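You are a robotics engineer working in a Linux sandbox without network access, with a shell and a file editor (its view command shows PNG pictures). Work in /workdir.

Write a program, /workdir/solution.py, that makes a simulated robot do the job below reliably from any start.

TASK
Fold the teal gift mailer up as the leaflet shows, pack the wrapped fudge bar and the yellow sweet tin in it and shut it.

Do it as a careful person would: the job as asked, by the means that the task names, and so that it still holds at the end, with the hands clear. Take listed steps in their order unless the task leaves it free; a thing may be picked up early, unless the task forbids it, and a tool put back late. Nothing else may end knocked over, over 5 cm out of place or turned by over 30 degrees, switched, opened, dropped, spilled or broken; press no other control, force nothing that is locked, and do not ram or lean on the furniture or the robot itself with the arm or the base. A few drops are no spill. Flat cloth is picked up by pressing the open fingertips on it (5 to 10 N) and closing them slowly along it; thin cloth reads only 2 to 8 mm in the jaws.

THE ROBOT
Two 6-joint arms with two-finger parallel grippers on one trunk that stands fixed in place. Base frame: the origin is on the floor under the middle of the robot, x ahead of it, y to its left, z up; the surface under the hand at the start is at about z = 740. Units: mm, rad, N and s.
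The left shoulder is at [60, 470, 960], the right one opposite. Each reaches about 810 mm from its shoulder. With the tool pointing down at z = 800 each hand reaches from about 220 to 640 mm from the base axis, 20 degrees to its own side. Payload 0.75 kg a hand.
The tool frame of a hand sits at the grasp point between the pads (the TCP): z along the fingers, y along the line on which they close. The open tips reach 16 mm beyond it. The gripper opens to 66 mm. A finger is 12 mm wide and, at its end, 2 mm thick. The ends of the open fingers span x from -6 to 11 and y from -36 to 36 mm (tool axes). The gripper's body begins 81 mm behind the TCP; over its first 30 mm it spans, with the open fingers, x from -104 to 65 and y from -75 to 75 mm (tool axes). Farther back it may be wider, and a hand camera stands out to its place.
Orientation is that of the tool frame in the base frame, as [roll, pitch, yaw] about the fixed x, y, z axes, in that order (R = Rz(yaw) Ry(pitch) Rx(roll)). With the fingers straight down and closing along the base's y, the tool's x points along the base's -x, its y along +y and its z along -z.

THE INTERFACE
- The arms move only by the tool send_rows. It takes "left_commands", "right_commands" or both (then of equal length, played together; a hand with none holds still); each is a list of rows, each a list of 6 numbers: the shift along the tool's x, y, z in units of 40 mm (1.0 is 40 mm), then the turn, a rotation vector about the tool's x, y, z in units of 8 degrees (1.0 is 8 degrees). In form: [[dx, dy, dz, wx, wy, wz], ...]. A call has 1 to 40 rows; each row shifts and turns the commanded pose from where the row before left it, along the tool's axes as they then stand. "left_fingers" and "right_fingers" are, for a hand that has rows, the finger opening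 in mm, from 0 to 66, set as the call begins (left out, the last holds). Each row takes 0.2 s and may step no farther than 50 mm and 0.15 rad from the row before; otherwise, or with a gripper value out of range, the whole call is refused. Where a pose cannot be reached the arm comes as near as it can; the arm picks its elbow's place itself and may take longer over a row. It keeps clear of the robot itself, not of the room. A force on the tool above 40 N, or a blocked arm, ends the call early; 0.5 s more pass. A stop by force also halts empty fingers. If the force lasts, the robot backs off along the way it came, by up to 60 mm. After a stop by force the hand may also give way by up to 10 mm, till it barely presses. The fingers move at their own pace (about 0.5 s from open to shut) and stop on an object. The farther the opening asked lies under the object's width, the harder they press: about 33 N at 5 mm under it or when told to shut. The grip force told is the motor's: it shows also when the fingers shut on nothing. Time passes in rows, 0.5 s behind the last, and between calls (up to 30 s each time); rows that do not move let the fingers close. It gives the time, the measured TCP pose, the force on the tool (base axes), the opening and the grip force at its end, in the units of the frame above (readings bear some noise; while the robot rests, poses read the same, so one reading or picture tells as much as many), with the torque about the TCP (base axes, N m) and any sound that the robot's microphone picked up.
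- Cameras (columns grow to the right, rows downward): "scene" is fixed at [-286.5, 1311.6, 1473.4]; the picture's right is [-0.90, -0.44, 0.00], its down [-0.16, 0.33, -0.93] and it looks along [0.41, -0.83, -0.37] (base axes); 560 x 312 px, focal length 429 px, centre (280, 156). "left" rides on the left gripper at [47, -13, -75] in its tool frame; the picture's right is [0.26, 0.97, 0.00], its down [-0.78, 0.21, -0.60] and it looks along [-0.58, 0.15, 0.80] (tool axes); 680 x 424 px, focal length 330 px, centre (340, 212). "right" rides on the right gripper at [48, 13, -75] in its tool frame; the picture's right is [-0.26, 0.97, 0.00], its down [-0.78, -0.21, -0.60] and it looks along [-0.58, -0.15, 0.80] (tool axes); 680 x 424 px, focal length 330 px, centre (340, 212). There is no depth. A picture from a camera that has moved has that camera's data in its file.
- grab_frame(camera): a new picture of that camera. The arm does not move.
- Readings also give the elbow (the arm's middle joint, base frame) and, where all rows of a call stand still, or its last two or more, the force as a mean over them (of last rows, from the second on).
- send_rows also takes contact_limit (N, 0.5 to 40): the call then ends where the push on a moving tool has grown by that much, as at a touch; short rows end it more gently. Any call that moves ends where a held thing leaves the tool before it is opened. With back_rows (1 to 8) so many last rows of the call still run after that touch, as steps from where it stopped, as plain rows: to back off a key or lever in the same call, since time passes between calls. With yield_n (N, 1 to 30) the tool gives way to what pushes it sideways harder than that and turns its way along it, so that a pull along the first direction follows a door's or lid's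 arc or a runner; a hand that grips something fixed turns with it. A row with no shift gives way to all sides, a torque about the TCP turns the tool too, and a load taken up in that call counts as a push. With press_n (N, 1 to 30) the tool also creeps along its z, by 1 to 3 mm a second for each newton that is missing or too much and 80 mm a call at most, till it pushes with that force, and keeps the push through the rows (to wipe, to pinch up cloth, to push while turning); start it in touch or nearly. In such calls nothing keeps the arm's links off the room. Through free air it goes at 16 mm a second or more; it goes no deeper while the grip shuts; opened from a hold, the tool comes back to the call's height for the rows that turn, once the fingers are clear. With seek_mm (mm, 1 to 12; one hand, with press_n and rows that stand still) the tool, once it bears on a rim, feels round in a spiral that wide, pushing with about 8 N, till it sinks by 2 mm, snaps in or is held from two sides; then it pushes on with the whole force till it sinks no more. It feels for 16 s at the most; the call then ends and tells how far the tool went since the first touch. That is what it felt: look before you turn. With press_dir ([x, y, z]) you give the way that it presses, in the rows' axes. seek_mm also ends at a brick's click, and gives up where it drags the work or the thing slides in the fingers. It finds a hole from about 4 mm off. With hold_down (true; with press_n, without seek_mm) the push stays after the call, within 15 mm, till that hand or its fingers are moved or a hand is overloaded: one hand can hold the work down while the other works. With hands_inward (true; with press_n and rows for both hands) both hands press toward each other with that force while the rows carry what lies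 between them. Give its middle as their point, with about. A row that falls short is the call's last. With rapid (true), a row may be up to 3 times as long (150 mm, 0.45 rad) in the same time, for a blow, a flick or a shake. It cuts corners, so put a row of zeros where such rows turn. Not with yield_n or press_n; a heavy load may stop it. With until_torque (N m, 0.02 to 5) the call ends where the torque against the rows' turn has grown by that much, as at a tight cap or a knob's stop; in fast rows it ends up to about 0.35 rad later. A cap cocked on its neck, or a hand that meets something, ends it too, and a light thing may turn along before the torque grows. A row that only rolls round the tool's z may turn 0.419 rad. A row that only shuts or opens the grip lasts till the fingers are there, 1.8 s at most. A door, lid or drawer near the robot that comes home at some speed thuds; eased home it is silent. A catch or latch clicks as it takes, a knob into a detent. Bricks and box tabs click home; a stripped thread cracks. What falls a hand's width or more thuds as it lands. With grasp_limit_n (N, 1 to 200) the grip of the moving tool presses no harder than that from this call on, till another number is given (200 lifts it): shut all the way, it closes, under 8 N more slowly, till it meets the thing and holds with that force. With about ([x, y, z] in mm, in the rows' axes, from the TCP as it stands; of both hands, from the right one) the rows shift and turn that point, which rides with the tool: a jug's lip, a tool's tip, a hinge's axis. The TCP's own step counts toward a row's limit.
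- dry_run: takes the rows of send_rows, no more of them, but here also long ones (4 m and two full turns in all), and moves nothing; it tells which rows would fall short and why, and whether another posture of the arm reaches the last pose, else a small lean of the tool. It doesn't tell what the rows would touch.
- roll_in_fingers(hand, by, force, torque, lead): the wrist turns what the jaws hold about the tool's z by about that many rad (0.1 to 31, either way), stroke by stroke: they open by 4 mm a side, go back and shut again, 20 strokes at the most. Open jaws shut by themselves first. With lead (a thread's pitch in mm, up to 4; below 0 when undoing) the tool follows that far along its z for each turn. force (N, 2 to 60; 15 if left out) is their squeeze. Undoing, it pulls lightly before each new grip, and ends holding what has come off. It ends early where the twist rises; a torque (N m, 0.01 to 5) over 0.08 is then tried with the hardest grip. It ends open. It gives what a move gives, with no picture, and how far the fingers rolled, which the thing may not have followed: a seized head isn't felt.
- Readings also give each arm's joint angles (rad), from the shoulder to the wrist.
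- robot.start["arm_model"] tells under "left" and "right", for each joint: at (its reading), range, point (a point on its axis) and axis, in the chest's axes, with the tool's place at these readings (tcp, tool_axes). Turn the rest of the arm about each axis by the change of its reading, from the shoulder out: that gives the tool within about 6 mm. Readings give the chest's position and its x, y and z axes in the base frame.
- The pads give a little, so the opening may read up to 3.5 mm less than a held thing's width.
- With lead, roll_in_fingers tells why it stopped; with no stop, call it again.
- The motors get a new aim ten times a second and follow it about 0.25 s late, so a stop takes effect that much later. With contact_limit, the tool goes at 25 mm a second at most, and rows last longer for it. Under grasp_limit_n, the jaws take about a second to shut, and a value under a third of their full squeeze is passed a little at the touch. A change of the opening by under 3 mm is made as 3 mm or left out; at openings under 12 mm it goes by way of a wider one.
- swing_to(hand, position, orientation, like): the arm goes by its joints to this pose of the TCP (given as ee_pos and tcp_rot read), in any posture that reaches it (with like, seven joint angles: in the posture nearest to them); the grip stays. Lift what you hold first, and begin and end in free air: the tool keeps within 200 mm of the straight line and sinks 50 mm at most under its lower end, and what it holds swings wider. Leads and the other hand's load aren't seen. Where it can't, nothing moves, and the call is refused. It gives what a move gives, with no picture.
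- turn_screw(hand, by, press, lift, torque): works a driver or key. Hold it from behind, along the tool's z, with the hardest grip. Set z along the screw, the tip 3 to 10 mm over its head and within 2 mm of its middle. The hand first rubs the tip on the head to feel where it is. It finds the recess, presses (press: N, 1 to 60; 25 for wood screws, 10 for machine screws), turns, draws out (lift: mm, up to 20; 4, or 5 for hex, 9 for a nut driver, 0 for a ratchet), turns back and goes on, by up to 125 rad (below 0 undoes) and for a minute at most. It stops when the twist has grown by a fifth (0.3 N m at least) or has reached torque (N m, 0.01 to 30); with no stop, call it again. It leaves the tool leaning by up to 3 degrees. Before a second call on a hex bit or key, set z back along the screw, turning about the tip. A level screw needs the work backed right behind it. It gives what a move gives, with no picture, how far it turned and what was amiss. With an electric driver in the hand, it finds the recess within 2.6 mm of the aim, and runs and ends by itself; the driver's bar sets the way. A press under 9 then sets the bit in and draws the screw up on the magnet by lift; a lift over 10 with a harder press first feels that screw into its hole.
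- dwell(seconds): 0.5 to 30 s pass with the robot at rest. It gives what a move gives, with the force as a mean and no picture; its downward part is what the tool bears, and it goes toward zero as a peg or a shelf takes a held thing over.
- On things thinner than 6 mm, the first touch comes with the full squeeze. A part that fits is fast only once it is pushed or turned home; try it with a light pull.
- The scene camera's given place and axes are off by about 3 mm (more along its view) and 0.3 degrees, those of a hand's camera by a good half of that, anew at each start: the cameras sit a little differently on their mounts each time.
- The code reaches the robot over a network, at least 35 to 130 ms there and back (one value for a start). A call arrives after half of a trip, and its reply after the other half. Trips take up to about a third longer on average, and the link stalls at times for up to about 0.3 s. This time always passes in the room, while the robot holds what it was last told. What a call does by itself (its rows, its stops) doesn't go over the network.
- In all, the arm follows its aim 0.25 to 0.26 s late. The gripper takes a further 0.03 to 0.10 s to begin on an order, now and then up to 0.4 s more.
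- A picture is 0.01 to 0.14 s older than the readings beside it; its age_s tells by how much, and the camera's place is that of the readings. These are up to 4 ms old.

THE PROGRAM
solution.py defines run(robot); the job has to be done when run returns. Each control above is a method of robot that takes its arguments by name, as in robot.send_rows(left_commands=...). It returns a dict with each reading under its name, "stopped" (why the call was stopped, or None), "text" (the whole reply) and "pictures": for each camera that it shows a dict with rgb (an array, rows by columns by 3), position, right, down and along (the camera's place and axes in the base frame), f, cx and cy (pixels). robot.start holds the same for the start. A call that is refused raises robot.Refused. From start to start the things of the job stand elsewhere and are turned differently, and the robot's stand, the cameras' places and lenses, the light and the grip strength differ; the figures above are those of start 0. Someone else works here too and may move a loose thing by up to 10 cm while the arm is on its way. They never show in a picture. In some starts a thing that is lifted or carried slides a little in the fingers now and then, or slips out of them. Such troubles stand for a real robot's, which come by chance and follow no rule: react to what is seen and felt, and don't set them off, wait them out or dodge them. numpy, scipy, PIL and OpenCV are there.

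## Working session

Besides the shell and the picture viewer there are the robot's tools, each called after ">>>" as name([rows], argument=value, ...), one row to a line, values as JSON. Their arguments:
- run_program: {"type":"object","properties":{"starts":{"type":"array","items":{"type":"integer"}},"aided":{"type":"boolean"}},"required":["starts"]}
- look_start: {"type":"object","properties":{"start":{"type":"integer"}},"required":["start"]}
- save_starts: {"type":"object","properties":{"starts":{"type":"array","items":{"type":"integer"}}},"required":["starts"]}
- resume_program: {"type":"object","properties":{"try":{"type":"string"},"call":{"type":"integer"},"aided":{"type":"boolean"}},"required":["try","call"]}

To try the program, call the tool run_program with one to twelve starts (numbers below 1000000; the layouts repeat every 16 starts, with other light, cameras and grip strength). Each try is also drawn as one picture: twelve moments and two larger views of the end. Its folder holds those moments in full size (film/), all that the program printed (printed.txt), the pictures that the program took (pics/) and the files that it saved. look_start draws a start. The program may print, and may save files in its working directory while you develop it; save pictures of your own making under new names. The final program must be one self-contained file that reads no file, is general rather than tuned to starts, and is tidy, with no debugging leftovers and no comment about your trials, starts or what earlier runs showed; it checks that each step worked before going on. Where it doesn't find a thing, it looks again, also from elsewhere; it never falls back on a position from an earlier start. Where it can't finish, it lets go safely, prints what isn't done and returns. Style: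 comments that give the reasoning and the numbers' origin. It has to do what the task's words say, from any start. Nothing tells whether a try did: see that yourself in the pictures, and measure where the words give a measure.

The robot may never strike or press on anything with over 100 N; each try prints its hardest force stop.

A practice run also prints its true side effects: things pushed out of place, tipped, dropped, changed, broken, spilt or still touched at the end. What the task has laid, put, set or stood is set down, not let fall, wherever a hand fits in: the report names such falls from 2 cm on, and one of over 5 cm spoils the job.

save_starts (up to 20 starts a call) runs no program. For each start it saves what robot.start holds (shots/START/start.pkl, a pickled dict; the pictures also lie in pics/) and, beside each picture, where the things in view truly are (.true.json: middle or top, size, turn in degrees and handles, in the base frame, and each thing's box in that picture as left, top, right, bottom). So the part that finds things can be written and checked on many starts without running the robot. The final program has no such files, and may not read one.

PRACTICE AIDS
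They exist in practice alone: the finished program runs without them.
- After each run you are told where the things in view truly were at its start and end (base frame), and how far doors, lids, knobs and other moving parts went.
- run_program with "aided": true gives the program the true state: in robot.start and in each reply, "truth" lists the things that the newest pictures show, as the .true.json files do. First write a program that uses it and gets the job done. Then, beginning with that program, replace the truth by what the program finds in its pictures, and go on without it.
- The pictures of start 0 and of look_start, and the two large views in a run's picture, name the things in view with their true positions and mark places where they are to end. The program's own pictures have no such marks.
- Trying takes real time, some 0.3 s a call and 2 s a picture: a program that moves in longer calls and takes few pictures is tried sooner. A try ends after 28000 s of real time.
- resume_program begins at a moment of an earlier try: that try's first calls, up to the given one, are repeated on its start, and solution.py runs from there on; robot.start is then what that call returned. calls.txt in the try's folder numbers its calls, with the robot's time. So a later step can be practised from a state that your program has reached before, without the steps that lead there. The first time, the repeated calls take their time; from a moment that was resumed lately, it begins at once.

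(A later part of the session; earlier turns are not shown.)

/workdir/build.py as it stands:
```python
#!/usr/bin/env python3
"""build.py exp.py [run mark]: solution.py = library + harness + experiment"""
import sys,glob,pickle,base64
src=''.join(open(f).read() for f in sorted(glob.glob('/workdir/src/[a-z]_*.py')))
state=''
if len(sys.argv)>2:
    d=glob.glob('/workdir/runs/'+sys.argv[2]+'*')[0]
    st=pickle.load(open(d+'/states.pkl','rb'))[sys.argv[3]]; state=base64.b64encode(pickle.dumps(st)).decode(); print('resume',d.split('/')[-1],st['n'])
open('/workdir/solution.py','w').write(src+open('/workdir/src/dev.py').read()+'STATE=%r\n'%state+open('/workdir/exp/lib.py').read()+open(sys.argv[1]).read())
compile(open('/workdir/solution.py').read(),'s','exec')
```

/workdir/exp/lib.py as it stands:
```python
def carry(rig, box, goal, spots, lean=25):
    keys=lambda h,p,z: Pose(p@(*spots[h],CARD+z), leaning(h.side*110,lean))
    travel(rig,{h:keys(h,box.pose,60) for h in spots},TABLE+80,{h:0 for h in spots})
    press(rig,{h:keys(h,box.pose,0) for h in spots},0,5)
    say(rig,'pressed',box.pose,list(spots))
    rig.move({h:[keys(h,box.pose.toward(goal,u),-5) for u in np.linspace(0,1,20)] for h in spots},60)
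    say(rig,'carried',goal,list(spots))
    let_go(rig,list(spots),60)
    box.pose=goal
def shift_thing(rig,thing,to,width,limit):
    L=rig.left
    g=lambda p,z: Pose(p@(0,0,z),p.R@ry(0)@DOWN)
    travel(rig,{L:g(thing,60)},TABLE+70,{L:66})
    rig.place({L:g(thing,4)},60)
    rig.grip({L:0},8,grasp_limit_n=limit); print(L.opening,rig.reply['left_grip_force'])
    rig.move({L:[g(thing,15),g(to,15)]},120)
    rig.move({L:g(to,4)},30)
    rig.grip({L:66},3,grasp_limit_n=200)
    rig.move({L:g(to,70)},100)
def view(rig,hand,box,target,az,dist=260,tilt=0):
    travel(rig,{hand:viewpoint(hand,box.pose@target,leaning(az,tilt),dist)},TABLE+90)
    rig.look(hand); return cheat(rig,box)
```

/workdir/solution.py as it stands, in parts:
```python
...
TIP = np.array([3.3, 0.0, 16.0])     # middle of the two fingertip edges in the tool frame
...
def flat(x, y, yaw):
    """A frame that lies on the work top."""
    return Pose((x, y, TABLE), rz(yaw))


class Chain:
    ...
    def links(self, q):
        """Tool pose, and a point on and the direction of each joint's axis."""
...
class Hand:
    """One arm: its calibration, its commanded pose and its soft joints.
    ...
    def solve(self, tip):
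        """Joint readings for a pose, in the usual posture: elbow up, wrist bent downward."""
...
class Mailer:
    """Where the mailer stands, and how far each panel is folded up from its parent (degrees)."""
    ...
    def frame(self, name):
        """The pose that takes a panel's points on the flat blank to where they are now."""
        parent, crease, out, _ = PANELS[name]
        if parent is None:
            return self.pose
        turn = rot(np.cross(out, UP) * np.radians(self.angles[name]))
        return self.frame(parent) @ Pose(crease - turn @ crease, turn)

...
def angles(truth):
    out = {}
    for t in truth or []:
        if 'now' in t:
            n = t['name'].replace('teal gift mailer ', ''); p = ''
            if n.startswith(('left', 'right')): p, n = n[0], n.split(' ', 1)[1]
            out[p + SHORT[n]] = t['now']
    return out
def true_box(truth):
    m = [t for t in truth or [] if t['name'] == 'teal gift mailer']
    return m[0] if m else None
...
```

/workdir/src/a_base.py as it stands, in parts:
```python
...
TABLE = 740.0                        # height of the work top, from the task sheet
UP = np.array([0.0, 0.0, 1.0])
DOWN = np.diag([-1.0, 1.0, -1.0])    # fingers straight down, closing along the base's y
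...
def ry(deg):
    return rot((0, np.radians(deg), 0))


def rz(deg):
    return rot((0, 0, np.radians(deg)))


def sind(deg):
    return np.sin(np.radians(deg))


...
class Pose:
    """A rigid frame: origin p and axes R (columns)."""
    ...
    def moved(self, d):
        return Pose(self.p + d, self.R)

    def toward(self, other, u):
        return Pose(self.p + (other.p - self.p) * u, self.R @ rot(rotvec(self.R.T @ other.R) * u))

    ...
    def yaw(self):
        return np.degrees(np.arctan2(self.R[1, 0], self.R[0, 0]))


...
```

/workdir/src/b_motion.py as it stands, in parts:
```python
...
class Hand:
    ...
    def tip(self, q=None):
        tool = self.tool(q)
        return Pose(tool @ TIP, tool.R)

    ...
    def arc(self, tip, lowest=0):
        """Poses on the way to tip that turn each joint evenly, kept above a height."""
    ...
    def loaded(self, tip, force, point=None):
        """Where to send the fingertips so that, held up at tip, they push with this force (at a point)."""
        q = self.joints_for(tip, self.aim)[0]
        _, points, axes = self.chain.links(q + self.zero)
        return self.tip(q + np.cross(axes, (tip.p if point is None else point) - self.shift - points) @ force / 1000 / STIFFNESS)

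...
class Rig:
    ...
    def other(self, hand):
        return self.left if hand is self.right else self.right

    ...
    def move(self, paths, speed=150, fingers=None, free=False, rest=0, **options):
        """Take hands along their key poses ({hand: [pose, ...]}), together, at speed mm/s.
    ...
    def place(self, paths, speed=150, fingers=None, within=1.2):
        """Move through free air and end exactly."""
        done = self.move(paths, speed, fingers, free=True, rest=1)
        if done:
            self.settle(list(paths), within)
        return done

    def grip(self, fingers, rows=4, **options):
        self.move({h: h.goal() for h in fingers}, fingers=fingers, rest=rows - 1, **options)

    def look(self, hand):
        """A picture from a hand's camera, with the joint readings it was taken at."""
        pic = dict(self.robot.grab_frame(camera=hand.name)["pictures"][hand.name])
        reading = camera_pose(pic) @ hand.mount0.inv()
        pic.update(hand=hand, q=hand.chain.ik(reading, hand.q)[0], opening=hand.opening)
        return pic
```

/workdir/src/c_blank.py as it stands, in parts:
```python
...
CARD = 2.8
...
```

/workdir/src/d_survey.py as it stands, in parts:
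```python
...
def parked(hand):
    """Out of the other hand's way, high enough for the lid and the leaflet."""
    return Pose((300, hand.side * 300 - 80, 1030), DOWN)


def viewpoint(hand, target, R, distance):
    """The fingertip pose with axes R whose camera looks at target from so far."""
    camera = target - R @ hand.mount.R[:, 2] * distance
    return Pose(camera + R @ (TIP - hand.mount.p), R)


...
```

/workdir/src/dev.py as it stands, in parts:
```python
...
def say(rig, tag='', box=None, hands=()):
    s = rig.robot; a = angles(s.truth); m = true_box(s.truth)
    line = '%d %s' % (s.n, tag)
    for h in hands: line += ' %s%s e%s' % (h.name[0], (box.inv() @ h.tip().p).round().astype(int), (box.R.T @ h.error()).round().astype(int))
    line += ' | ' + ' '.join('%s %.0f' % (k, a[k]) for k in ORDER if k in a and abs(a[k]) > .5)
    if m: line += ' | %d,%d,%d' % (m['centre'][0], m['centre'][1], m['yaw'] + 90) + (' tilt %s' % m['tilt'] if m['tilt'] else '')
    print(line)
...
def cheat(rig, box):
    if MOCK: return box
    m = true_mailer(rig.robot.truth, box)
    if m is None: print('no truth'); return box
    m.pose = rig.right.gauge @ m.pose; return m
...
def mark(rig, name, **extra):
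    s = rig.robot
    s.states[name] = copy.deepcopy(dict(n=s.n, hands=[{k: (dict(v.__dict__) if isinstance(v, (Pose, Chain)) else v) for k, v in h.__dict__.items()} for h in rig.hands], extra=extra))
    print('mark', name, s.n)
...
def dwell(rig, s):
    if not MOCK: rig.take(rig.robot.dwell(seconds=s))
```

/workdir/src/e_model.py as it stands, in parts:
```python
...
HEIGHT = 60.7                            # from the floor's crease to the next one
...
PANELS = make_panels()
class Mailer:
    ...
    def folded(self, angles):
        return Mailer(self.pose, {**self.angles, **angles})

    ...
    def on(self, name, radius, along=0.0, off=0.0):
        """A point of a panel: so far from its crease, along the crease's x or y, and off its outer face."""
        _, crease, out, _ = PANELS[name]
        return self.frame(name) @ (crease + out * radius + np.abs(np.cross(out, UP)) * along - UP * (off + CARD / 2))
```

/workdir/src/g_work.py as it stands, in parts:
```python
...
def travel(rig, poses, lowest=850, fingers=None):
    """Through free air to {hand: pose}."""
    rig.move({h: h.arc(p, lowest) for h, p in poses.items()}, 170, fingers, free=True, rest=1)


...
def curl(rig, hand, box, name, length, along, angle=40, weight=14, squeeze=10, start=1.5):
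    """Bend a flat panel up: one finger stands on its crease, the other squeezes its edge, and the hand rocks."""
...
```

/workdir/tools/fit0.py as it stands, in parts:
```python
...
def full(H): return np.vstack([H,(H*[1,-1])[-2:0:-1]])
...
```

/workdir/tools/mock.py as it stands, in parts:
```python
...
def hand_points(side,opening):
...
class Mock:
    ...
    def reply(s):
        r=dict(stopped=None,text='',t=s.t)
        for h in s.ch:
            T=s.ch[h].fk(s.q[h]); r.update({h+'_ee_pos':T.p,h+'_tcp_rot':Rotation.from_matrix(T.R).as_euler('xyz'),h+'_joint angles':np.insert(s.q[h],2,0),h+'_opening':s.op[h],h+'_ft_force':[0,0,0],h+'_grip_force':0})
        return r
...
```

>>> resume_program(try="016_start13", call=85, aided=true)

```text
start 13: the program ran to its end; ended at 177 s after 3 calls; force stops 0; side effects: none; picture: runs/026_start13/film.png
truly, at the start (base frame, mm): teal gift mailer middle [327.0, -157.0, 741.0], turned -77.0 degrees; wrapped fudge bar middle [303.0, 149.0, 749.0], turned 3.0 degrees; teal gift mailer inside top [331.0, -156.0, 743.0], turned -77.0 degrees; yellow sweet tin middle [497.0, 104.0, 749.0], turned 19.0 degrees; teal gift mailer left inner wall middle [285.0, 24.0, 741.0], turned to 0.0 degrees (shut 90.0, open 0.0); teal gift mailer left wall top middle [293.0, -8.0, 741.0], turned to 0.0 degrees (shut 90.0, open 0.0); teal gift mailer left back ear middle [383.0, -33.0, 741.0], turned to 0.0 degrees (shut 90.0, open 0.0); teal gift mailer left outer wall middle [300.0, -41.0, 741.0], turned to -0.0 degrees (shut 90.0, open 0.0); teal gift mailer right outer wall middle [354.0, -273.0, 741.0], turned to -0.0 degrees (shut 90.0, open 0.0); teal gift mailer right wall top middle [361.0,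 -306.0, 741.0], turned to 0.0 degrees (shut 90.0, open 0.0); teal gift mailer right back ear middle [432.0, -244.0, 741.0], turned to 0.0 degrees (shut 90.0, open 0.0); teal gift mailer right inner wall middle [369.0, -338.0, 741.0], turned to 0.0 degrees (shut 90.0, open 0.0); teal gift mailer left lid wing middle [467.0, -23.0, 741.0], turned to 0.0 degrees (shut 90.0, open 0.0); teal gift mailer right front ear middle [271.0, -281.0, 741.0], turned to -0.0 degrees (shut 90.0, open 0.0); teal gift mailer back wall middle [409.0, -138.0, 741.0], turned to -0.0 degrees (shut 90.0, open 0.0); teal gift mailer left front ear middle [222.0, -70.0, 741.0], turned to -0.0 degrees (shut 90.0, open 0.0)
truly, at the end (base frame, mm): teal gift mailer middle [393.0, -36.0, 742.0], turned -3.0 degrees; wrapped fudge bar middle [261.0, 305.0, 749.0], turned -1.0 degrees; teal gift mailer inside top [393.0, -32.0, 743.0], turned -3.0 degrees; yellow sweet tin middle [546.0, 313.0, 749.0], turned 0.0 degrees; teal gift mailer left lid wing middle [301.0, 135.0, 742.0], turned to 0.0 degrees (shut 90.0, open 0.0); teal gift mailer tuck flap middle [404.0, 208.0, 742.0], turned to 0.0 degrees (shut 90.0, open 0.0); teal gift mailer lid middle [400.0, 130.0, 742.0], turned to -0.0 degrees (shut 90.0, open 0.0); teal gift mailer left back ear middle [288.0, 51.0, 742.0], turned to -0.0 degrees (shut 90.0, open 0.0); teal gift mailer back wall middle [397.0, 48.0, 742.0], turned to -0.0 degrees (shut 90.0, open 0.0); leaflet middle [535.0, -550.0, 873.0], turned -94.0 degrees; teal gift mailer right lid wing middle [500.0, 126.0, 742.0], turned to 0.1 degrees (shut 90.0, open 0.0); teal gift mailer left outer wall middle [274.0, -31.0, 742.0], turned to -0.0 degrees (shut 90.0, open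 0.0); teal gift mailer left wall top middle [240.0, -30.0, 742.0], turned to 0.4 degrees (shut 90.0, open 0.0); teal gift mailer left inner wall middle [207.0, -28.0, 742.0], turned to 0.0 degrees (shut 90.0, open 0.0); teal gift mailer left front ear middle [281.0, -114.0, 742.0], turned to 0.2 degrees (shut 90.0, open 0.0); teal gift mailer right back ear middle [505.0, 41.0, 742.0], turned to 0.2 degrees (shut 90.0, open 0.0)
truly, parts that move: teal gift mailer left inner wall turns from 90 (shut) to 0 (open) degrees: 0 at the start, 0 to 0 on the way, 0 at the end; teal gift mailer left wall top turns from 90 (shut) to 0 (open) degrees: 0 at the start, 0 to 0.4 on the way, 0.4 at the end; teal gift mailer left back ear turns from 90 (shut) to 0 (open) degrees: 0 at the start, 0 to 0 on the way, -0 at the end; teal gift mailer left outer wall turns from 90 (shut) to 0 (open) degrees: -0 at the start, -0 to -0 on the way, -0 at the end; teal gift mailer right outer wall turns from 90 (shut) to 0 (open) degrees: -0 at the start, -0 to -0 on the way, 0 at the end; teal gift mailer right wall top turns from 90 (shut) to 0 (open) degrees: 0 at the start, 0 to 0 on the way, 0 at the end; teal gift mailer right back ear turns from 90 (shut) to 0 (open) degrees: 0 at the start, 0 to 0.2 on the way, 0.2 at the end; teal gift mailer right inner wall turns from 90 (shut) to 0 (open) degrees: 0 at the start, 0 to 0 on the way, 0 at the end
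Traceback (most recent call last):
  File "solution.py", line 949, in run
    try: experiment(rig, **extra)
         ~~~~~~~~~~^^^^^^^^^^^^^^
  File "solution.py", line 982, in experiment
    curl(rig,L,box,'front',HEIGHT,25)
    ~~~~^^^^^^^^^^^^^^^^^^^^^^^^^^^^^
  File "solution.py", line 821, in curl
    travel(rig, {hand: rocked(start, 66, 0).moved(UP * 60)}, TABLE + 80, {hand: 66})
    ~~~~~~^^^^^^^^^^^^^^^^^^^^^^^^^^^^^^^^^^^^^^^^^^^^^^^^^^^^^^^^^^^^^^^^^^^^^^^^^^
  File "solution.py", line 786, in travel
    rig.move({h: h.arc(p, lowest) for h, p in poses.items()}, 170, fingers, free=True, rest=1)
                 ~~~~~^^^^^^^^^^^
  File "solution.py", line 213, in arc
    raise Failed("the %s hand cannot reach %s" % (self.name, np.round(tip.p)))
<run_path>.Failed: the left hand cannot reach [ 369. -117.  802.]
```

```bash
cd /workdir && cat > exp/e12.py <<'E'
def experiment(rig,box):
    L,R=rig.hands
    travel(rig,{L:parked(L)})
    box=view(rig,R,box,(-60,0,0),-100,260,0)
    curl(rig,R,box,'front',HEIGHT,55,35)
    box=cheat(rig,box)
    mark(rig,'curled',box=box)
E
./build.py exp/e12.py 016 turned && python3 tools/mock.py 13 2>&1| grep -a '!!\|Err\|Fail'
```

```text
resume 016_start13 85
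```

>>> resume_program(try="016_start13", call=85, aided=true)

```text
start 13: the program ran to its end; ended at 195 s after 14 calls; force stops 0; side effects: none; picture: runs/027_start13/film.png
truly, at the start (base frame, mm): teal gift mailer middle [327.0, -157.0, 741.0], turned -77.0 degrees; wrapped fudge bar middle [303.0, 149.0, 749.0], turned 3.0 degrees; teal gift mailer inside top [331.0, -156.0, 743.0], turned -77.0 degrees; yellow sweet tin middle [497.0, 104.0, 749.0], turned 19.0 degrees; teal gift mailer left inner wall middle [285.0, 24.0, 741.0], turned to 0.0 degrees (shut 90.0, open 0.0); teal gift mailer left wall top middle [293.0, -8.0, 741.0], turned to 0.0 degrees (shut 90.0, open 0.0); teal gift mailer left back ear middle [383.0, -33.0, 741.0], turned to 0.0 degrees (shut 90.0, open 0.0); teal gift mailer left outer wall middle [300.0, -41.0, 741.0], turned to -0.0 degrees (shut 90.0, open 0.0); teal gift mailer right outer wall middle [354.0, -273.0, 741.0], turned to -0.0 degrees (shut 90.0, open 0.0); teal gift mailer right wall top middle [361.0, -306.0, 741.0], turned to 0.0 degrees (shut 90.0, open 0.0); teal gift mailer right back ear middle [432.0, -244.0, 741.0], turned to 0.0 degrees (shut 90.0, open 0.0); teal gift mailer right inner wall middle [369.0, -338.0, 741.0], turned to 0.0 degrees (shut 90.0, open 0.0); teal gift mailer left lid wing middle [467.0, -23.0, 741.0], turned to 0.0 degrees (shut 90.0, open 0.0); teal gift mailer right front ear middle [271.0, -281.0, 741.0], turned to -0.0 degrees (shut 90.0, open 0.0); teal gift mailer back wall middle [409.0, -138.0, 741.0], turned to -0.0 degrees (shut 90.0, open 0.0); teal gift mailer left front ear middle [222.0, -70.0, 741.0], turned to -0.0 degrees (shut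 90.0, open 0.0)
truly, at the end (base frame, mm): teal gift mailer middle [394.0, -36.0, 742.0], turned -3.0 degrees; wrapped fudge bar middle [261.0, 305.0, 749.0], turned -1.0 degrees; teal gift mailer inside top [394.0, -32.0, 743.0], turned -3.0 degrees; yellow sweet tin middle [546.0, 313.0, 749.0], turned 0.0 degrees; teal gift mailer front wall middle [390.0, -120.0, 745.0], turned to 6.8 degrees (shut 90.0, open 0.0); teal gift mailer left front ear middle [281.0, -113.0, 745.0], turned to 0.2 degrees (shut 90.0, open 0.0); teal gift mailer left outer wall middle [275.0, -31.0, 742.0], turned to 0.3 degrees (shut 90.0, open 0.0); teal gift mailer left wall top middle [241.0, -29.0, 742.0], turned to 0.3 degrees (shut 90.0, open 0.0); teal gift mailer left inner wall middle [208.0, -27.0, 742.0], turned to 0.0 degrees (shut 90.0, open 0.0); teal gift mailer right front ear middle [498.0, -124.0, 745.0], turned to 0.2 degrees (shut 90.0, open 0.0); teal gift mailer left back ear middle [289.0, 51.0, 742.0], turned to 0.0 degrees (shut 90.0, open 0.0); teal gift mailer back wall middle [398.0, 48.0, 742.0], turned to -0.1 degrees (shut 90.0, open 0.0); teal gift mailer right outer wall middle [512.0, -42.0, 742.0], turned to 0.2 degrees (shut 90.0, open 0.0); teal gift mailer right wall top middle [546.0, -44.0, 742.0], turned to -0.0 degrees (shut 90.0, open 0.0); teal gift mailer right back ear middle [506.0, 41.0, 742.0], turned to 0.2 degrees (shut 90.0, open 0.0); teal gift mailer left lid wing middle [302.0, 135.0, 742.0], turned to 0.0 degrees (shut 90.0, open 0.0)
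truly, parts that move: teal gift mailer left inner wall turns from 90 (shut) to 0 (open) degrees: 0 at the start, 0 to 0 on the way, 0 at the end; teal gift mailer left wall top turns from 90 (shut) to 0 (open) degrees: 0 at the start, 0 to 0.4 on the way, 0.3 at the end; teal gift mailer left back ear turns from 90 (shut) to 0 (open) degrees: 0 at the start, 0 to 0 on the way, 0 at the end; teal gift mailer left outer wall turns from 90 (shut) to 0 (open) degrees: -0 at the start, -0 to 0.4 on the way, 0.3 at the end; teal gift mailer right outer wall turns from 90 (shut) to 0 (open) degrees: -0 at the start, -0 to 0.2 on the way, 0.2 at the end; teal gift mailer right wall top turns from 90 (shut) to 0 (open) degrees: 0 at the start, 0 to 0 on the way, -0 at the end; teal gift mailer right back ear turns from 90 (shut) to 0 (open) degrees: 0 at the start, 0 to 0.2 on the way, 0.2 at the end; teal gift mailer right inner wall turns from 90 (shut) to 0 (open) degrees: 0 at the start, 0 to 0 on the way, 0 at the end
91 down r[-86  56   2] e[11 -5 15] |  | 393,-36,87
[-0.4  1.7 17.4] 1.3909078228656058 92 shut r[-84  56   3] e[10 -5 15] |  | 393,-37,87
61.2 8.9 93 a-5 r[-84  56   6] e[10 -5 15] | FW 8 | 393,-37,87
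[-4.1 -6.1 17.6] 61.0 8.4 94 a-13 r[-83  56  11] e[ 8 -4 15] | FW 16 | 393,-37,87
[-4.8 -6.2 18.5] 60.5 9.8 95 a-20 r[-82  56  14] e[ 7 -4 15] | FW 22 | 393,-37,87
[-4.5 -5.6 17.2] 60.3 8.5 96 a-27 r[-80  56  16] e[ 6 -4 13] | FW 7 | 393,-38,87
[-0.5  0.7 13.7] 51.1 0.1 97 a-35 r[-78  56  18] e[ 4 -4 13] | FW 7 | 393,-38,87
[-3.2 -6.7 14.8] 50.8 0.2 99 free r[-82  55  67] e[-1 -1 -1] | FW 7 | 394,-36,87
mark curled 99
```

```bash
cd /workdir && cat > src/g_work.py <<'E'


# ---------------------------------------------------------------- basic moves on the mailer

def leaning(azimuth, tilt, roll=0):
    """Tool axes of a hand that leans by tilt toward an azimuth.

    With roll 0 the fingers are abreast and the camera is below; with roll +-90 one lies over the other.
    """
    return rz(azimuth - 180) @ ry(-tilt) @ DOWN @ rz(roll)


def stacked(azimuth, tilt, camera=180):
    """One finger over the other, with the camera toward an azimuth. Also the lower finger's sign."""
    roll = 90 if sind(camera - azimuth) * (leaning(0, 0, 90)[1, 0]) > 0 else -90
    return leaning(azimuth, tilt, roll), int(np.sign(leaning(0, 0, roll)[0, 1]))


def finger_at(point, R, sign, opening):
    """The pose that puts the tip of one finger (sign: its side along the tool's y) at a point."""
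    return Pose(np.asarray(point, float) - R[:, 1] * sign * opening / 2, R)


def steps(first, last, size=5):
    return np.linspace(first, last, int(np.ceil(abs(last - first) / size)) + 1)


def travel(rig, poses, lowest=850, fingers=None):
    """Through free air to {hand: pose}."""
    rig.move({h: h.arc(p, lowest) for h, p in poses.items()}, 170, fingers, free=True, rest=1)


def press(rig, poses, force=12.0):
    """Come straight down on the card at {hand: pose} and lean on it."""
    rig.place({h: p.moved(UP * 8) for h, p in poses.items()}, 100, fingers={h: 0 for h in poses}, within=2)
    rig.move({h: [p, h.loaded(p, -UP * force)] for h, p in poses.items()}, 25)


def let_go(rig, hands, rise=40):
    """Take the load off first, so that the card isn't dragged."""
    rig.move({h: [h.tip(), h.tip().moved(UP * 10), h.tip().moved(UP * rise)] for h in hands}, 60)


def curl(rig, hand, box, name, length, along, angle=32, weight=17, squeeze=13, camera=180):
    """Bend a flat panel up: one finger stands on its crease, the other squeezes its edge, and the hand rocks."""
    _, crease, out, _ = PANELS[name]
    azimuth = box.pose.yaw() + np.degrees(np.arctan2(out[1], out[0]))
    foot = box.on(name, length - 61, along, -CARD)

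    def rocked(tilt, opening, force):
        R, outer = stacked(azimuth, tilt, camera)
        return hand.loaded(finger_at(foot, R, -outer, opening), -UP * force, foot)

    travel(rig, {hand: rocked(1.5, 66, 0).moved(UP * 60)}, TABLE + 80, {hand: 66})
    rig.place({hand: rocked(1.5, 66, 0).moved(UP * 8)}, 80)
    rig.move({hand: [rocked(1.5, 66, 0), rocked(1.5, 66, weight)]}, 25)
    rig.move({hand: rocked(1.5, 61, weight)}, fingers={hand: 50}, rest=5, grasp_limit_n=squeeze)
    width = hand.opening
    rig.move({hand: [rocked(a, width, weight) for a in steps(1.5, -angle)[1:]]}, 60, rest=3)
    say(rig, 'curled', box.pose, [hand]); print(width, hand.opening, rig.reply[hand.name + '_grip_force'], end=' ')
    rig.move({hand: rocked(-angle, 66, 3)}, fingers={hand: 66}, rest=2, grasp_limit_n=200)
    let_go(rig, [hand], 50)
    say(rig, 'free', box.pose, [hand])


def sweep(box, name, R, keys, along):
    """Poses of the shut fingers' tip on a panel's outer face, through (angle, radius) keys."""
    poses = []
    for (a0, r0), (a1, r1) in zip(keys, keys[1:]):
        for u in np.linspace(0, 1, int(abs(a1 - a0) / 5) + 2)[1:]:
            poses.append(Pose(box.folded({name: a0 + (a1 - a0) * u}).on(name, r0 + (r1 - r0) * u, along, 1), R))
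    return poses


def raise_front(rig, box):
    left, right = rig.hands
    hold = Pose(box.pose @ (20, 20, CARD), leaning(box.pose.yaw(), 40))
    R, _ = stacked(box.pose.yaw() + 180, 50)
    start = Pose(box.pose @ (-126, 25, 6), R)
    travel(rig, {left: hold.moved(UP * 60), right: start.moved(UP * 50)}, TABLE + 80, {left: 0, right: 0})
    press(rig, {left: hold}, 14)
    rig.place({right: start}, 80)
    rig.move({right: [Pose(box.pose @ (-105, 25, 6), R)] + sweep(box, "front", R, [(15, 48), (125, 48)], 25)}, 50)
    say(rig, '125', box.pose, [right])
    rig.move({right: sweep(box, "front", R, [(125, 48), (150, 48)], 25)}, 40)
    dwell(rig, 20); say(rig, 'dwelt', box.pose, [right])
    rig.move({right: sweep(box, "front", R, [(150, 48), (60, 55)], 25)}, 80)
    let_go(rig, [left, right], 90)
    say(rig, 'front', box.pose, [right])


def raise_back(rig, box):
    left, right = rig.hands
    hold = Pose(box.pose @ (-8, 141, CARD), leaning(box.pose.yaw() + 130, 42))
    R, _ = stacked(box.pose.yaw(), 52)
    start = Pose(box.pose @ (284, 25, 6), R)
    travel(rig, {right: hold.moved(UP * 90), left: start.moved(UP * 50)}, TABLE + 100, {left: 0, right: 0})
    press(rig, {right: hold}, 16)
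    rig.place({left: start}, 80)
    rig.move({left: [Pose(box.pose @ (260, 25, 7), R)] + sweep(box, "back", R, [(4, 205), (40, 195)], 25)}, 60)
    say(rig, '40', box.pose, [left, right])
    keys = [(40, 195), (75, 185), (95, 140), (105, 90), (112, 48), (130, 48), (150, 48)]
    for a, b in zip(keys, keys[1:]):
        rig.move({left: sweep(box, "back", R, [a, b], 25)}, 60); say(rig, str(b), box.pose, [left])
    dwell(rig, 20); say(rig, 'dwelt', box.pose, [left])
    rig.move({left: sweep(box, "back", R, [(150, 48), (75, 48)], 25) + [Pose(box.pose @ (170, 25, 60), R)]}, 80)
    let_go(rig, [left, right], 100)
    say(rig, 'back', box.pose, [left])
E
cat > exp/lib.py <<'E'
def carry(rig, box, goal, spots, lean=25):
    keys=lambda h,p,z: Pose(p@(*spots[h],CARD+z), leaning(h.side*110,lean))
    travel(rig,{h:keys(h,box.pose,60) for h in spots},TABLE+80,{h:0 for h in spots})
    press(rig,{h:keys(h,box.pose,0) for h in spots},5)
    say(rig,'pressed',box.pose,list(spots))
    rig.move({h:[h.loaded(keys(h,box.pose.toward(goal,u),0),-5*UP) for u in np.linspace(0,1,20)] for h in spots},60)
    say(rig,'carried',goal,list(spots))
    let_go(rig,list(spots),60)
    box.pose=goal
def shift_thing(rig,thing,to,width,limit):
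    L=rig.left
    g=lambda p,z: Pose(p@(0,0,z),p.R@ry(0)@DOWN)
    travel(rig,{L:g(thing,60)},TABLE+70,{L:66})
    rig.place({L:g(thing,4)},60)
    rig.grip({L:0},8,grasp_limit_n=limit); print(L.opening,rig.reply['left_grip_force'])
    rig.move({L:[g(thing,15),g(to,15)]},120)
    rig.move({L:g(to,4)},30)
    rig.grip({L:66},3,grasp_limit_n=200)
    rig.move({L:g(to,70)},100)
def view(rig,hand,box,target,az,dist=260,tilt=0):
    travel(rig,{hand:viewpoint(hand,box.pose@target,leaning(az,tilt),dist)},TABLE+90)
    rig.look(hand); return cheat(rig,box)
E
cat > exp/e12.py <<'E'
def experiment(rig,box):
    L,R=rig.hands
    travel(rig,{L:parked(L)})
    box=view(rig,R,box,(-60,0,0),-100,260,0)
    curl(rig,R,box,'front',HEIGHT,55)
    box=cheat(rig,box)
    raise_front(rig,box)
    travel(rig,{R:parked(R)})
    box=view(rig,L,box,(120,0,0),100,300,0)
    mark(rig,'front',box=box)
    curl(rig,L,box,'tuck',54.3,25)
    box=cheat(rig,box)
    mark(rig,'tuck',box=box)
    raise_back(rig,box)
    mark(rig,'back',box=box)
E
./build.py exp/e12.py 016 turned && python3 tools/mock.py 13 2>&1| grep -a '!!\|Err\|Fail\|mock'
```

```text
resume 016_start13 85
   !! call 115 {'right cam platform': -20, 'right rail platform': -17}
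   !! call 116 {'right rail platform': -32, 'right cam platform': -20, 'right fingers platform': 9}
   !! call 117 {'right fingers platform': 9, 'right rail platform': -32, 'right cam platform': -12, 'left rail table': 7}
   !! call 118 {'left rail table': 7, 'right fingers platform': 9, 'right rail platform': -32, 'right cam platform': -12}
118 40;    !! call 119 {'right fingers platform': 9, 'right rail platform': -32, 'right cam platform': -12}
119 (75, 185);    !! call 120 {'right fingers platform': 9, 'right rail platform': -32, 'right cam platform': -12}
120 (95, 140);    !! call 121 {'right fingers platform': 9, 'right rail platform': -32, 'right cam platform': -12}
121 (105, 90);    !! call 122 {'right fingers platform': 9, 'right rail platform': -32, 'right cam platform': -12}
122 (112, 48);    !! call 123 {'right fingers platform': 9, 'right rail platform': -32, 'right cam platform': -12}
123 (130, 48);    !! call 124 {'right fingers platform': 9, 'right rail platform': -32, 'right cam platform': -12}
124 (150, 48); 124 dwelt;    !! call 125 {'right fingers platform': 9, 'right rail platform': -32, 'right cam platform': -12}
   !! call 126 {'right fingers platform': 9, 'right rail platform': -26, 'right cam platform': -26}
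mock time 84 s, 126 calls
```

```bash
cd /workdir && cat > tools/clash.py <<'E'
import sys,pickle; sys.path.insert(0,'/workdir'); sys.path.insert(0,'/workdir/tools')
import numpy as np, solution as S
from solution import *
from mock import hand_points
from scipy.spatial import cKDTree
_pp={}
def panel_points(name):
    if name not in _pp:
        o=PANELS[name][3][:,:2].astype('f4'); lo,hi=o.min(0),o.max(0)
        g=np.stack(np.meshgrid(*[np.linspace(a,b,max(2,int((b-a)/3)+1)) for a,b in zip(lo,hi)]),-1).reshape(-1,2)
        g=np.array([p for p in g if cv2.pointPolygonTest(o,tuple(map(float,p)),True)>-.2]); _pp[name]=np.c_[g,np.full(len(g),1.4)]
    return _pp[name]
st=pickle.load(open('/workdir/shots/13/start.pkl','rb')); HANDS={1:Hand(st,'left'),-1:Hand(st,'right')}
def world(tip,side,opening):
    T=Pose(tip@-TIP,tip.R); return {a:T@b for a,b in hand_points(side,opening).items()}
def clash(tip,side,opening,boxes,limit=14,other=None):
    W=world(tip,side,opening); out={}
    f=W['fingers']; far=(f-tip.p)@tip.R[:,2]<-30; W['fingers']=f[far]
    h=HANDS[side]; q,err=h.solve(tip); L=h.chain.links(q)[1]
    W['fore']=(np.linspace(L[2],L[4],30)[:,None]+np.vstack([np.eye(3),-np.eye(3)])*25).reshape(-1,3)
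    if err>1: out['REACH']=round(err)
    if q[2]<.25: out['stretch']=round(q[2],2)
    if abs(q[4])<.2: out['sing']=round(q[4],2)
    for a,p in W.items():
        t=cKDTree(p)
        if a!='fingers' and p[:,2].min()<TABLE+10: out[a,'table']=round(p[:,2].min()-TABLE)
        d=np.maximum(p[:,0]-165,np.maximum(p[:,2]-835,770-p[:,2])).min()
        if d<15: out[a,'platform']=round(d)
        for box in boxes if isinstance(boxes,list) else [boxes]:
            for n in PANELS:
                d=t.query(box.frame(n)@panel_points(n),distance_upper_bound=limit)[0].min()
                if d<limit: out[a,n]=min(out.get((a,n),99),round(d))
        if other:
            for b,pb in world(*other).items():
                d=t.query(pb,distance_upper_bound=25)[0].min()
                if d<25: out[a,'other '+b]=round(d)
    return np.round(q,1),out
E
cat > /tmp/a.py <<'E'
import sys; sys.path.insert(0,'/workdir/tools')
from clash import *
box=Mailer(flat(450,-50,90),{'front':85})
B=[box.folded({'back':a,'lid':8,'tuck':10}) for a in range(80,146,5)]
for X,Y,az,t,roll in ((-8,141,130,42,0),(-8,143,140,42,0),(-8,143,120,42,0),(-8,143,130,35,0),(-8,143,130,42,30),(-8,143,130,42,-30),(-8,143,110,35,90),(-8,143,110,35,-90),(-8,143,130,35,-60),(-8,143,130,35,60)):
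    print(X,Y,az,t,roll,*clash(Pose(box.pose@(X,Y,CARD),leaning(90+az,t,roll)),-1,0,B,limit=25))
E
python3 /tmp/a.py
```

```text
-8 141 130 42 0 [ 1.2  0.6  2.1 -2.2  0.4  2.6] {('fingers', ('outer', 1)): 17, ('fingers', ('top', 1)): 16, ('fingers', ('inner', 1)): 16, ('fingers', ('front ear', 1)): 23, ('fingers', ('wing', 1)): 15, ('rail', ('wing', 1)): 22, ('d405', ('wing', 1)): 15}
-8 143 140 42 0 [ 1.1  0.6  2.1 -2.7  0.3  2.8] {('fingers', ('outer', 1)): 16, ('fingers', ('top', 1)): 16, ('fingers', ('inner', 1)): 16, ('fingers', ('front ear', 1)): 18, ('fingers', ('wing', 1)): 12, ('rail', ('wing', 1)): 17, ('d405', ('wing', 1)): 13}
-8 143 120 42 0 [ 1.2  0.6  2.  -1.8  0.5  2.4] {('fingers', ('outer', 1)): 20, ('fingers', ('top', 1)): 17, ('fingers', ('inner', 1)): 16, ('fingers', ('wing', 1)): 22, ('d405', ('wing', 1)): 17}
-8 143 130 35 0 [ 1.1  0.6  2.  -1.7  0.2  2. ] {('fingers', ('outer', 1)): 20, ('fingers', ('top', 1)): 19, ('fingers', ('inner', 1)): 19, ('fingers', ('front ear', 1)): 24, ('fingers', ('wing', 1)): 12, ('rail', ('wing', 1)): 15, ('d405', ('wing', 1)): 6}
-8 143 130 42 30 [ 1.2  0.6  2.1 -2.2  0.4  3.1] {'REACH': 11, ('fingers', ('outer', 1)): 20, ('fingers', ('top', 1)): 16, ('fingers', ('inner', 1)): 13, ('fingers', ('front ear', 1)): 17, ('fingers', ('wing', 1)): 23, ('d405', ('wing', 1)): 16}
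-8 143 130 42 -30 [ 1.2  0.6  2.1 -2.2  0.4  2. ] {('fingers', ('outer', 1)): 20, ('fingers', ('top', 1)): 17, ('fingers', ('inner', 1)): 13, ('fingers', ('front ear', 1)): 22, ('fingers', ('wing', 1)): 23, ('rail', 'platform'): 10, ('rail', ('wing', 1)): 17}
-8 143 110 35 90 [ 1.2  0.6  1.9 -1.2  0.5  3.1] {'REACH': 100, ('fingers', ('outer', 1)): 24, ('fingers', ('top', 1)): 21, ('fingers', ('inner', 1)): 19, ('fingers', ('wing', 1)): 21, ('rail', 'platform'): 9, ('rail', ('wing', 1)): 8}
-8 143 110 35 -90 [ 1.2  0.6  1.9 -1.2  0.5  0.4] {('fingers', ('outer', 1)): 25, ('fingers', ('top', 1)): 21, ('fingers', ('inner', 1)): 19, ('fingers', ('wing', 1)): 23, ('rail', 'platform'): 4, ('rail', ('wing', 1)): 7, ('d405', 'platform'): 12}
-8 143 130 35 -60 [ 1.1  0.6  2.  -1.7  0.3  1. ] {('fingers', ('outer', 1)): 22, ('fingers', ('top', 1)): 18, ('fingers', ('inner', 1)): 17, ('fingers', ('front ear', 1)): 20, ('fingers', ('wing', 1)): 17, ('rail', 'platform'): 13, ('rail', ('wing', 1)): 3}
-8 143 130 35 60 [ 1.1  0.6  2.  -1.7  0.2  3.1] {'REACH': 13, ('fingers', ('outer', 1)): 22, ('fingers', ('top', 1)): 20, ('fingers', ('inner', 1)): 17, ('fingers', ('front ear', 1)): 19, ('fingers', ('wing', 1)): 17, ('rail', ('wing', 1)): 12, ('d405', 'lid'): 17, ('d405', 'tuck'): 18, ('d405', ('wing', 1)): 14}
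```

```bash
cd /workdir && sed -i 's/hold = Pose(box.pose @ (-8, 141, CARD), leaning(box.pose.yaw() + 130, 42))/hold = Pose(box.pose @ (-8, 141, CARD), leaning(box.pose.yaw() + 120, 42, -5))/; s/R, _ = stacked(box.pose.yaw(), 52)/R, _ = stacked(box.pose.yaw(), 50)/' src/g_work.py && cat > exp/e12.py <<'E'
def experiment(rig,box):
    L,R=rig.hands
    travel(rig,{L:parked(L)})
    box=view(rig,R,box,(-60,0,0),-100,260,0)
    carry(rig,box,flat(450,-50,90),{L:(90,110),R:(-90,-110)})
    travel(rig,{L:parked(L)})
    box=view(rig,R,box,(-60,0,0),-100,260,0)
    mark(rig,'site',box=box)
    curl(rig,R,box,'front',HEIGHT,55)
    box=cheat(rig,box)
    raise_front(rig,box)
    travel(rig,{R:parked(R)})
    box=view(rig,L,box,(120,0,0),100,300,0)
    mark(rig,'front',box=box)
    curl(rig,L,box,'tuck',54.3,25)
    box=cheat(rig,box)
    mark(rig,'tuck',box=box)
    raise_back(rig,box)
    mark(rig,'back',box=box)
E
./build.py exp/e12.py 016 turned && python3 tools/mock.py 13 2>&1| grep -a '!!\|Err\|Fail\|mock'
```

```text
resume 016_start13 85
   !! call 124 {'right rail platform': 9}
   !! call 125 {'right rail platform': 9}
   !! call 126 {'right rail platform': 9}
126 40;    !! call 127 {'right rail platform': 9}
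127 (75, 185);    !! call 128 {'right rail platform': 9}
128 (95, 140);    !! call 129 {'right rail platform': 9}
129 (105, 90);    !! call 130 {'right rail platform': 9}
130 (112, 48);    !! call 131 {'right rail platform': 9}
131 (130, 48);    !! call 132 {'right rail platform': 9}
132 (150, 48); 132 dwelt;    !! call 133 {'right rail platform': 9}
mock time 98 s, 134 calls
```

>>> resume_program(try="016_start13", call=85, aided=true)

```text
start 13: the program ran to its end; ended at 335 s after 60 calls; force stops 1, the hardest at 40 N; side effects: none; picture: runs/028_start13/film.png
truly, at the start (base frame, mm): teal gift mailer middle [327.0, -157.0, 741.0], turned -77.0 degrees; wrapped fudge bar middle [303.0, 149.0, 749.0], turned 3.0 degrees; teal gift mailer inside top [331.0, -156.0, 743.0], turned -77.0 degrees; yellow sweet tin middle [497.0, 104.0, 749.0], turned 19.0 degrees; teal gift mailer left inner wall middle [285.0, 24.0, 741.0], turned to 0.0 degrees (shut 90.0, open 0.0); teal gift mailer left wall top middle [293.0, -8.0, 741.0], turned to 0.0 degrees (shut 90.0, open 0.0); teal gift mailer left back ear middle [383.0, -33.0, 741.0], turned to 0.0 degrees (shut 90.0, open 0.0); teal gift mailer left outer wall middle [300.0, -41.0, 741.0], turned to -0.0 degrees (shut 90.0, open 0.0); teal gift mailer right outer wall middle [354.0, -273.0, 741.0], turned to -0.0 degrees (shut 90.0, open 0.0); teal gift mailer right wall top middle [361.0, -306.0, 741.0], turned to 0.0 degrees (shut 90.0, open 0.0); teal gift mailer right back ear middle [432.0, -244.0, 741.0], turned to 0.0 degrees (shut 90.0, open 0.0); teal gift mailer right inner wall middle [369.0, -338.0, 741.0], turned to 0.0 degrees (shut 90.0, open 0.0); teal gift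 mailer left lid wing middle [467.0, -23.0, 741.0], turned to 0.0 degrees (shut 90.0, open 0.0); teal gift mailer right front ear middle [271.0, -281.0, 741.0], turned to -0.0 degrees (shut 90.0, open 0.0); teal gift mailer back wall middle [409.0, -138.0, 741.0], turned to -0.0 degrees (shut 90.0, open 0.0); teal gift mailer left front ear middle [222.0, -70.0, 741.0], turned to -0.0 degrees (shut 90.0, open 0.0)
truly, at the end (base frame, mm): teal gift mailer middle [403.0, -101.0, 742.0], turned 9.0 degrees; wrapped fudge bar middle [243.0, 295.0, 749.0], turned -4.0 degrees; teal gift mailer inside top [403.0, -97.0, 743.0], turned 9.0 degrees; yellow sweet tin middle [546.0, 313.0, 749.0], turned 0.0 degrees; teal gift mailer tuck flap middle [364.0, 141.0, 746.0], turned to 10.1 degrees (shut 90.0, open 0.0); teal gift mailer lid middle [376.0, 64.0, 742.0], turned to -0.0 degrees (shut 90.0, open 0.0); teal gift mailer left lid wing middle [278.0, 48.0, 742.0], turned to 0.4 degrees (shut 90.0, open 0.0); teal gift mailer back wall middle [390.0, -18.0, 742.0], turned to -0.0 degrees (shut 90.0, open 0.0); teal gift mailer right lid wing middle [474.0, 80.0, 742.0], turned to 0.5 degrees (shut 90.0, open 0.0); teal gift mailer left back ear middle [283.0, -37.0, 742.0], turned to 0.3 degrees (shut 90.0, open 0.0); teal gift mailer right back ear middle [497.0, -2.0, 742.0], turned to 0.5 degrees (shut 90.0, open 0.0); teal gift mailer left wall top middle [252.0, -125.0, 742.0], turned to 0.4 degrees (shut 90.0, open 0.0); teal gift mailer left outer wall middle [286.0, -120.0, 742.0], turned to -0.0 degrees (shut 90.0, open 0.0); teal gift mailer left inner wall middle [220.0, -131.0, 742.0], turned to 0.2 degrees (shut 90.0, open 0.0); teal gift mailer left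 front ear middle [310.0, -199.0, 746.0], turned to 0.0 degrees (shut 90.0, open 0.0); teal gift mailer right outer wall middle [521.0, -81.0, 742.0], turned to -0.0 degrees (shut 90.0, open 0.0)
truly, parts that move: teal gift mailer left inner wall turns from 90 (shut) to 0 (open) degrees: 0 at the start, 0 to 0.2 on the way, 0.2 at the end; teal gift mailer left wall top turns from 90 (shut) to 0 (open) degrees: 0 at the start, 0 to 0.4 on the way, 0.4 at the end; teal gift mailer left back ear turns from 90 (shut) to 0 (open) degrees: 0 at the start, 0 to 0.6 on the way, 0.3 at the end; teal gift mailer left outer wall turns from 90 (shut) to 0 (open) degrees: -0 at the start, -0 to 1 on the way, -0 at the end; teal gift mailer right outer wall turns from 90 (shut) to 0 (open) degrees: -0 at the start, -0 to 0.2 on the way, -0 at the end; teal gift mailer right wall top turns from 90 (shut) to 0 (open) degrees: 0 at the start, 0 to 0.8 on the way, 0.7 at the end; teal gift mailer right back ear turns from 90 (shut) to 0 (open) degrees: 0 at the start, 0 to 0.5 on the way, 0.5 at the end; teal gift mailer right inner wall turns from 90 (shut) to 0 (open) degrees: 0 at the start, 0 to 0.7 on the way, 0.7 at the end
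91 pressed l[ 88 110   5] e[-6 -3  8] r[ -89 -113    6] e[ 5 -8 11] |  | 393,-37,87
92 carried l[ 85 121   5] e[-9  8  9] r[ -82 -107    6] e[11 -1 12] |  | 434,-52,92
mark site 96
102 curled r[-80  53  19] e[  3 -11  20] | FW 34 | 435,-53,92
60.0 58.2 12.2 104 free r[-83  51  70] e[-1 -3 -1] | FW 11 lO 1 lBE 1 | 439,-55,91 tilt 6
112 125 r[-27  28  40] e[ 1  3 -2] | FW 9 rT 1 rI 1 rFE 1 | 399,-86,98
114 dwelt r[-11  26  25] e[ 2  1 -2] | FW 9 rT 1 rI 1 rFE 1 | 399,-86,98
116 front r[-83  26 134] e[ 0  1 -3] | FW 9 rT 1 rFE 1 | 399,-86,98
mark front 119
126 curled l[240  25  16] e[-2 -6 13] | TF 11 rT 1 | 399,-84,98
60.3 49.0 0.0 128 free l[242  22  71] e[ 1 -1  0] | TF 11 rT 1 | 402,-91,98
mark tuck 128
    130 right hand out of reach, approached as far as the arm can: row 4 (row 4: the arm would meet the robot's body; short by 7.0 mm and 0.0 rad)
    134 right hand out of reach, approached as far as the arm can: row 1 (row 1: the arm would meet the robot's body; short by 4.0 mm and 0.0 rad)
   STOP 135 stopped in row 5 (left hand): the force on the tool passed its limit at 40 N (the readings are from after the stop); the commanded pose is now the mea
136 40 l[207  28 120] e[ 3  3 -4] r[ -7 141  63] e[ 13 -10  75] | FW 9 TF 10 | 403,-101,99
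137 (75, 185) l[106  26 175] e[ 2  1 -5] | FW 9 TF 10 | 403,-101,99
138 (95, 140) l[ 46  27 136] e[ 2  2 -5] | FW 9 | 403,-101,99
139 (105, 90) l[35 26 85] e[ 2  1 -4] | FW 9 | 403,-101,99
140 (112, 48) l[40 25 43] e[ 2  0 -4] | FW 9 | 403,-101,99
141 (130, 48) l[28 28 34] e[ 3  3 -5] | FW 9 | 403,-101,99
142 (150, 48) l[17 28 22] e[ 4  3 -6] | FW 9 | 403,-101,99
143 dwelt l[15 28 21] e[ 1  3 -6] | FW 9 rFE 1 | 403,-101,99
145 back l[175  26 149] e[ 3  0 -6] | TF 10 | 403,-101,99
mark back 145
```

View /workdir/runs/028_start13/film.png

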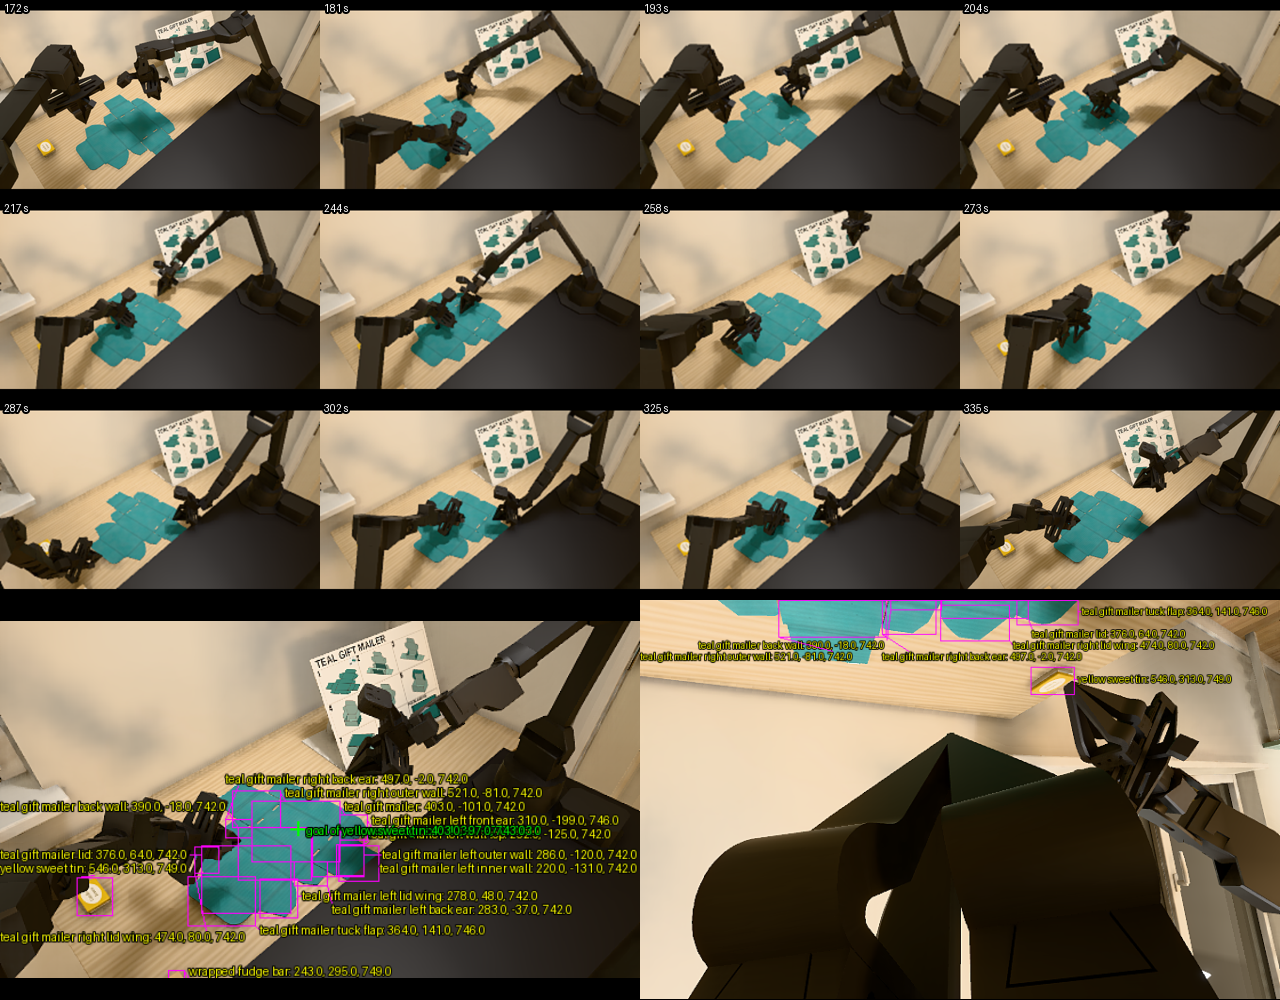

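```bash
cd /workdir && cat > tools/lg.py <<'E'
import sys,pickle,glob; sys.path.insert(0,'/workdir')
from solution import *
d=glob.glob('/workdir/runs/'+sys.argv[1]+'*')[0]; hs=[{'l':'left','r':'right'}[c] for c in sys.argv[2]]; a,b=int(sys.argv[3]),int(sys.argv[4])
log,pics=pickle.load(open(d+'/log.pkl','rb'))
for n,name,r in log:
    if a<=n<=b and name!='grab_frame':
        m=true_box(r.get('truth'))
        print(n,*['%s F%s op %s %s'%(np.array(r[h+'_ee_pos']).round().astype(int),np.array(r[h+'_ft_force']).round().astype(int),r[h+'_opening'],r[h+'_grip_force']) for h in hs],' '.join('%s %.0f'%(k,v) for k,v in angles(r.get('truth')).items() if abs(v)>1.5),m and '%d,%d,%d t%s'%(*m['centre'][:2],m['yaw']+90,m['tilt']))
E
python3 tools/lg.py 028 rl 102 112
```

```text
102 [ 394 -128  778] F[-4 -9 21] op 58.2 12.2 [ 294  215 1048] F[ 1 -1 -2] op 0.0 26.3 FW 34 435,-53,92 t0
103 [ 394 -130  780] F[ 8 12  0] op 65.8 0.1 [ 294  215 1048] F[ 2 -1 -2] op 0.0 26.2 FW 11 436,-53,92 t1
104 [ 396 -131  829] F[ 3  6 -5] op 66.0 0.2 [ 294  215 1048] F[ 2 -1 -1] op 0.0 26.0 FW 11 439,-55,91 t6
105 [ 415 -186  806] F[1 0 3] op 0.0 25.4 [428 -25 825] F[-7  6  2] op 0.0 25.9 FW 10 399,-85,98 t0
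106 [ 415 -186  806] F[1 2 4] op 0.0 25.8 [427 -24 773] F[-5  5  5] op 0.0 25.5 FW 10 399,-85,98 t0
107 [ 415 -186  805] F[2 0 4] op 0.0 26.0 [428 -22 770] F[ 2 -1  2] op 0.0 26.0 FW 10 399,-85,98 t0
108 [ 415 -186  805] F[2 0 2] op 0.0 26.2 [428 -23 770] F[ 2 -1 -2] op 0.0 25.7 FW 10 399,-85,98 t0
109 [ 415 -187  805] F[1 0 2] op 0.0 26.0 [427 -24 766] F[-2  2 17] op 0.0 25.5 FW 10 399,-86,98 t0
110 [ 414 -187  757] F[-4 -2  6] op 0.0 25.2 [427 -24 766] F[-1  2 19] op 0.0 26.0 FW 4 399,-86,98 t0
111 [ 413 -185  756] F[-4 -2  7] op 0.0 25.0 [427 -24 766] F[-1  2 18] op 0.0 26.0 FW 2 399,-86,98 t0
112 [408 -88 788] F[-6 -4  4] op 0.0 25.8 [427 -24 766] F[-1  2 19] op 0.0 25.7 FW 9 399,-86,98 t0
```

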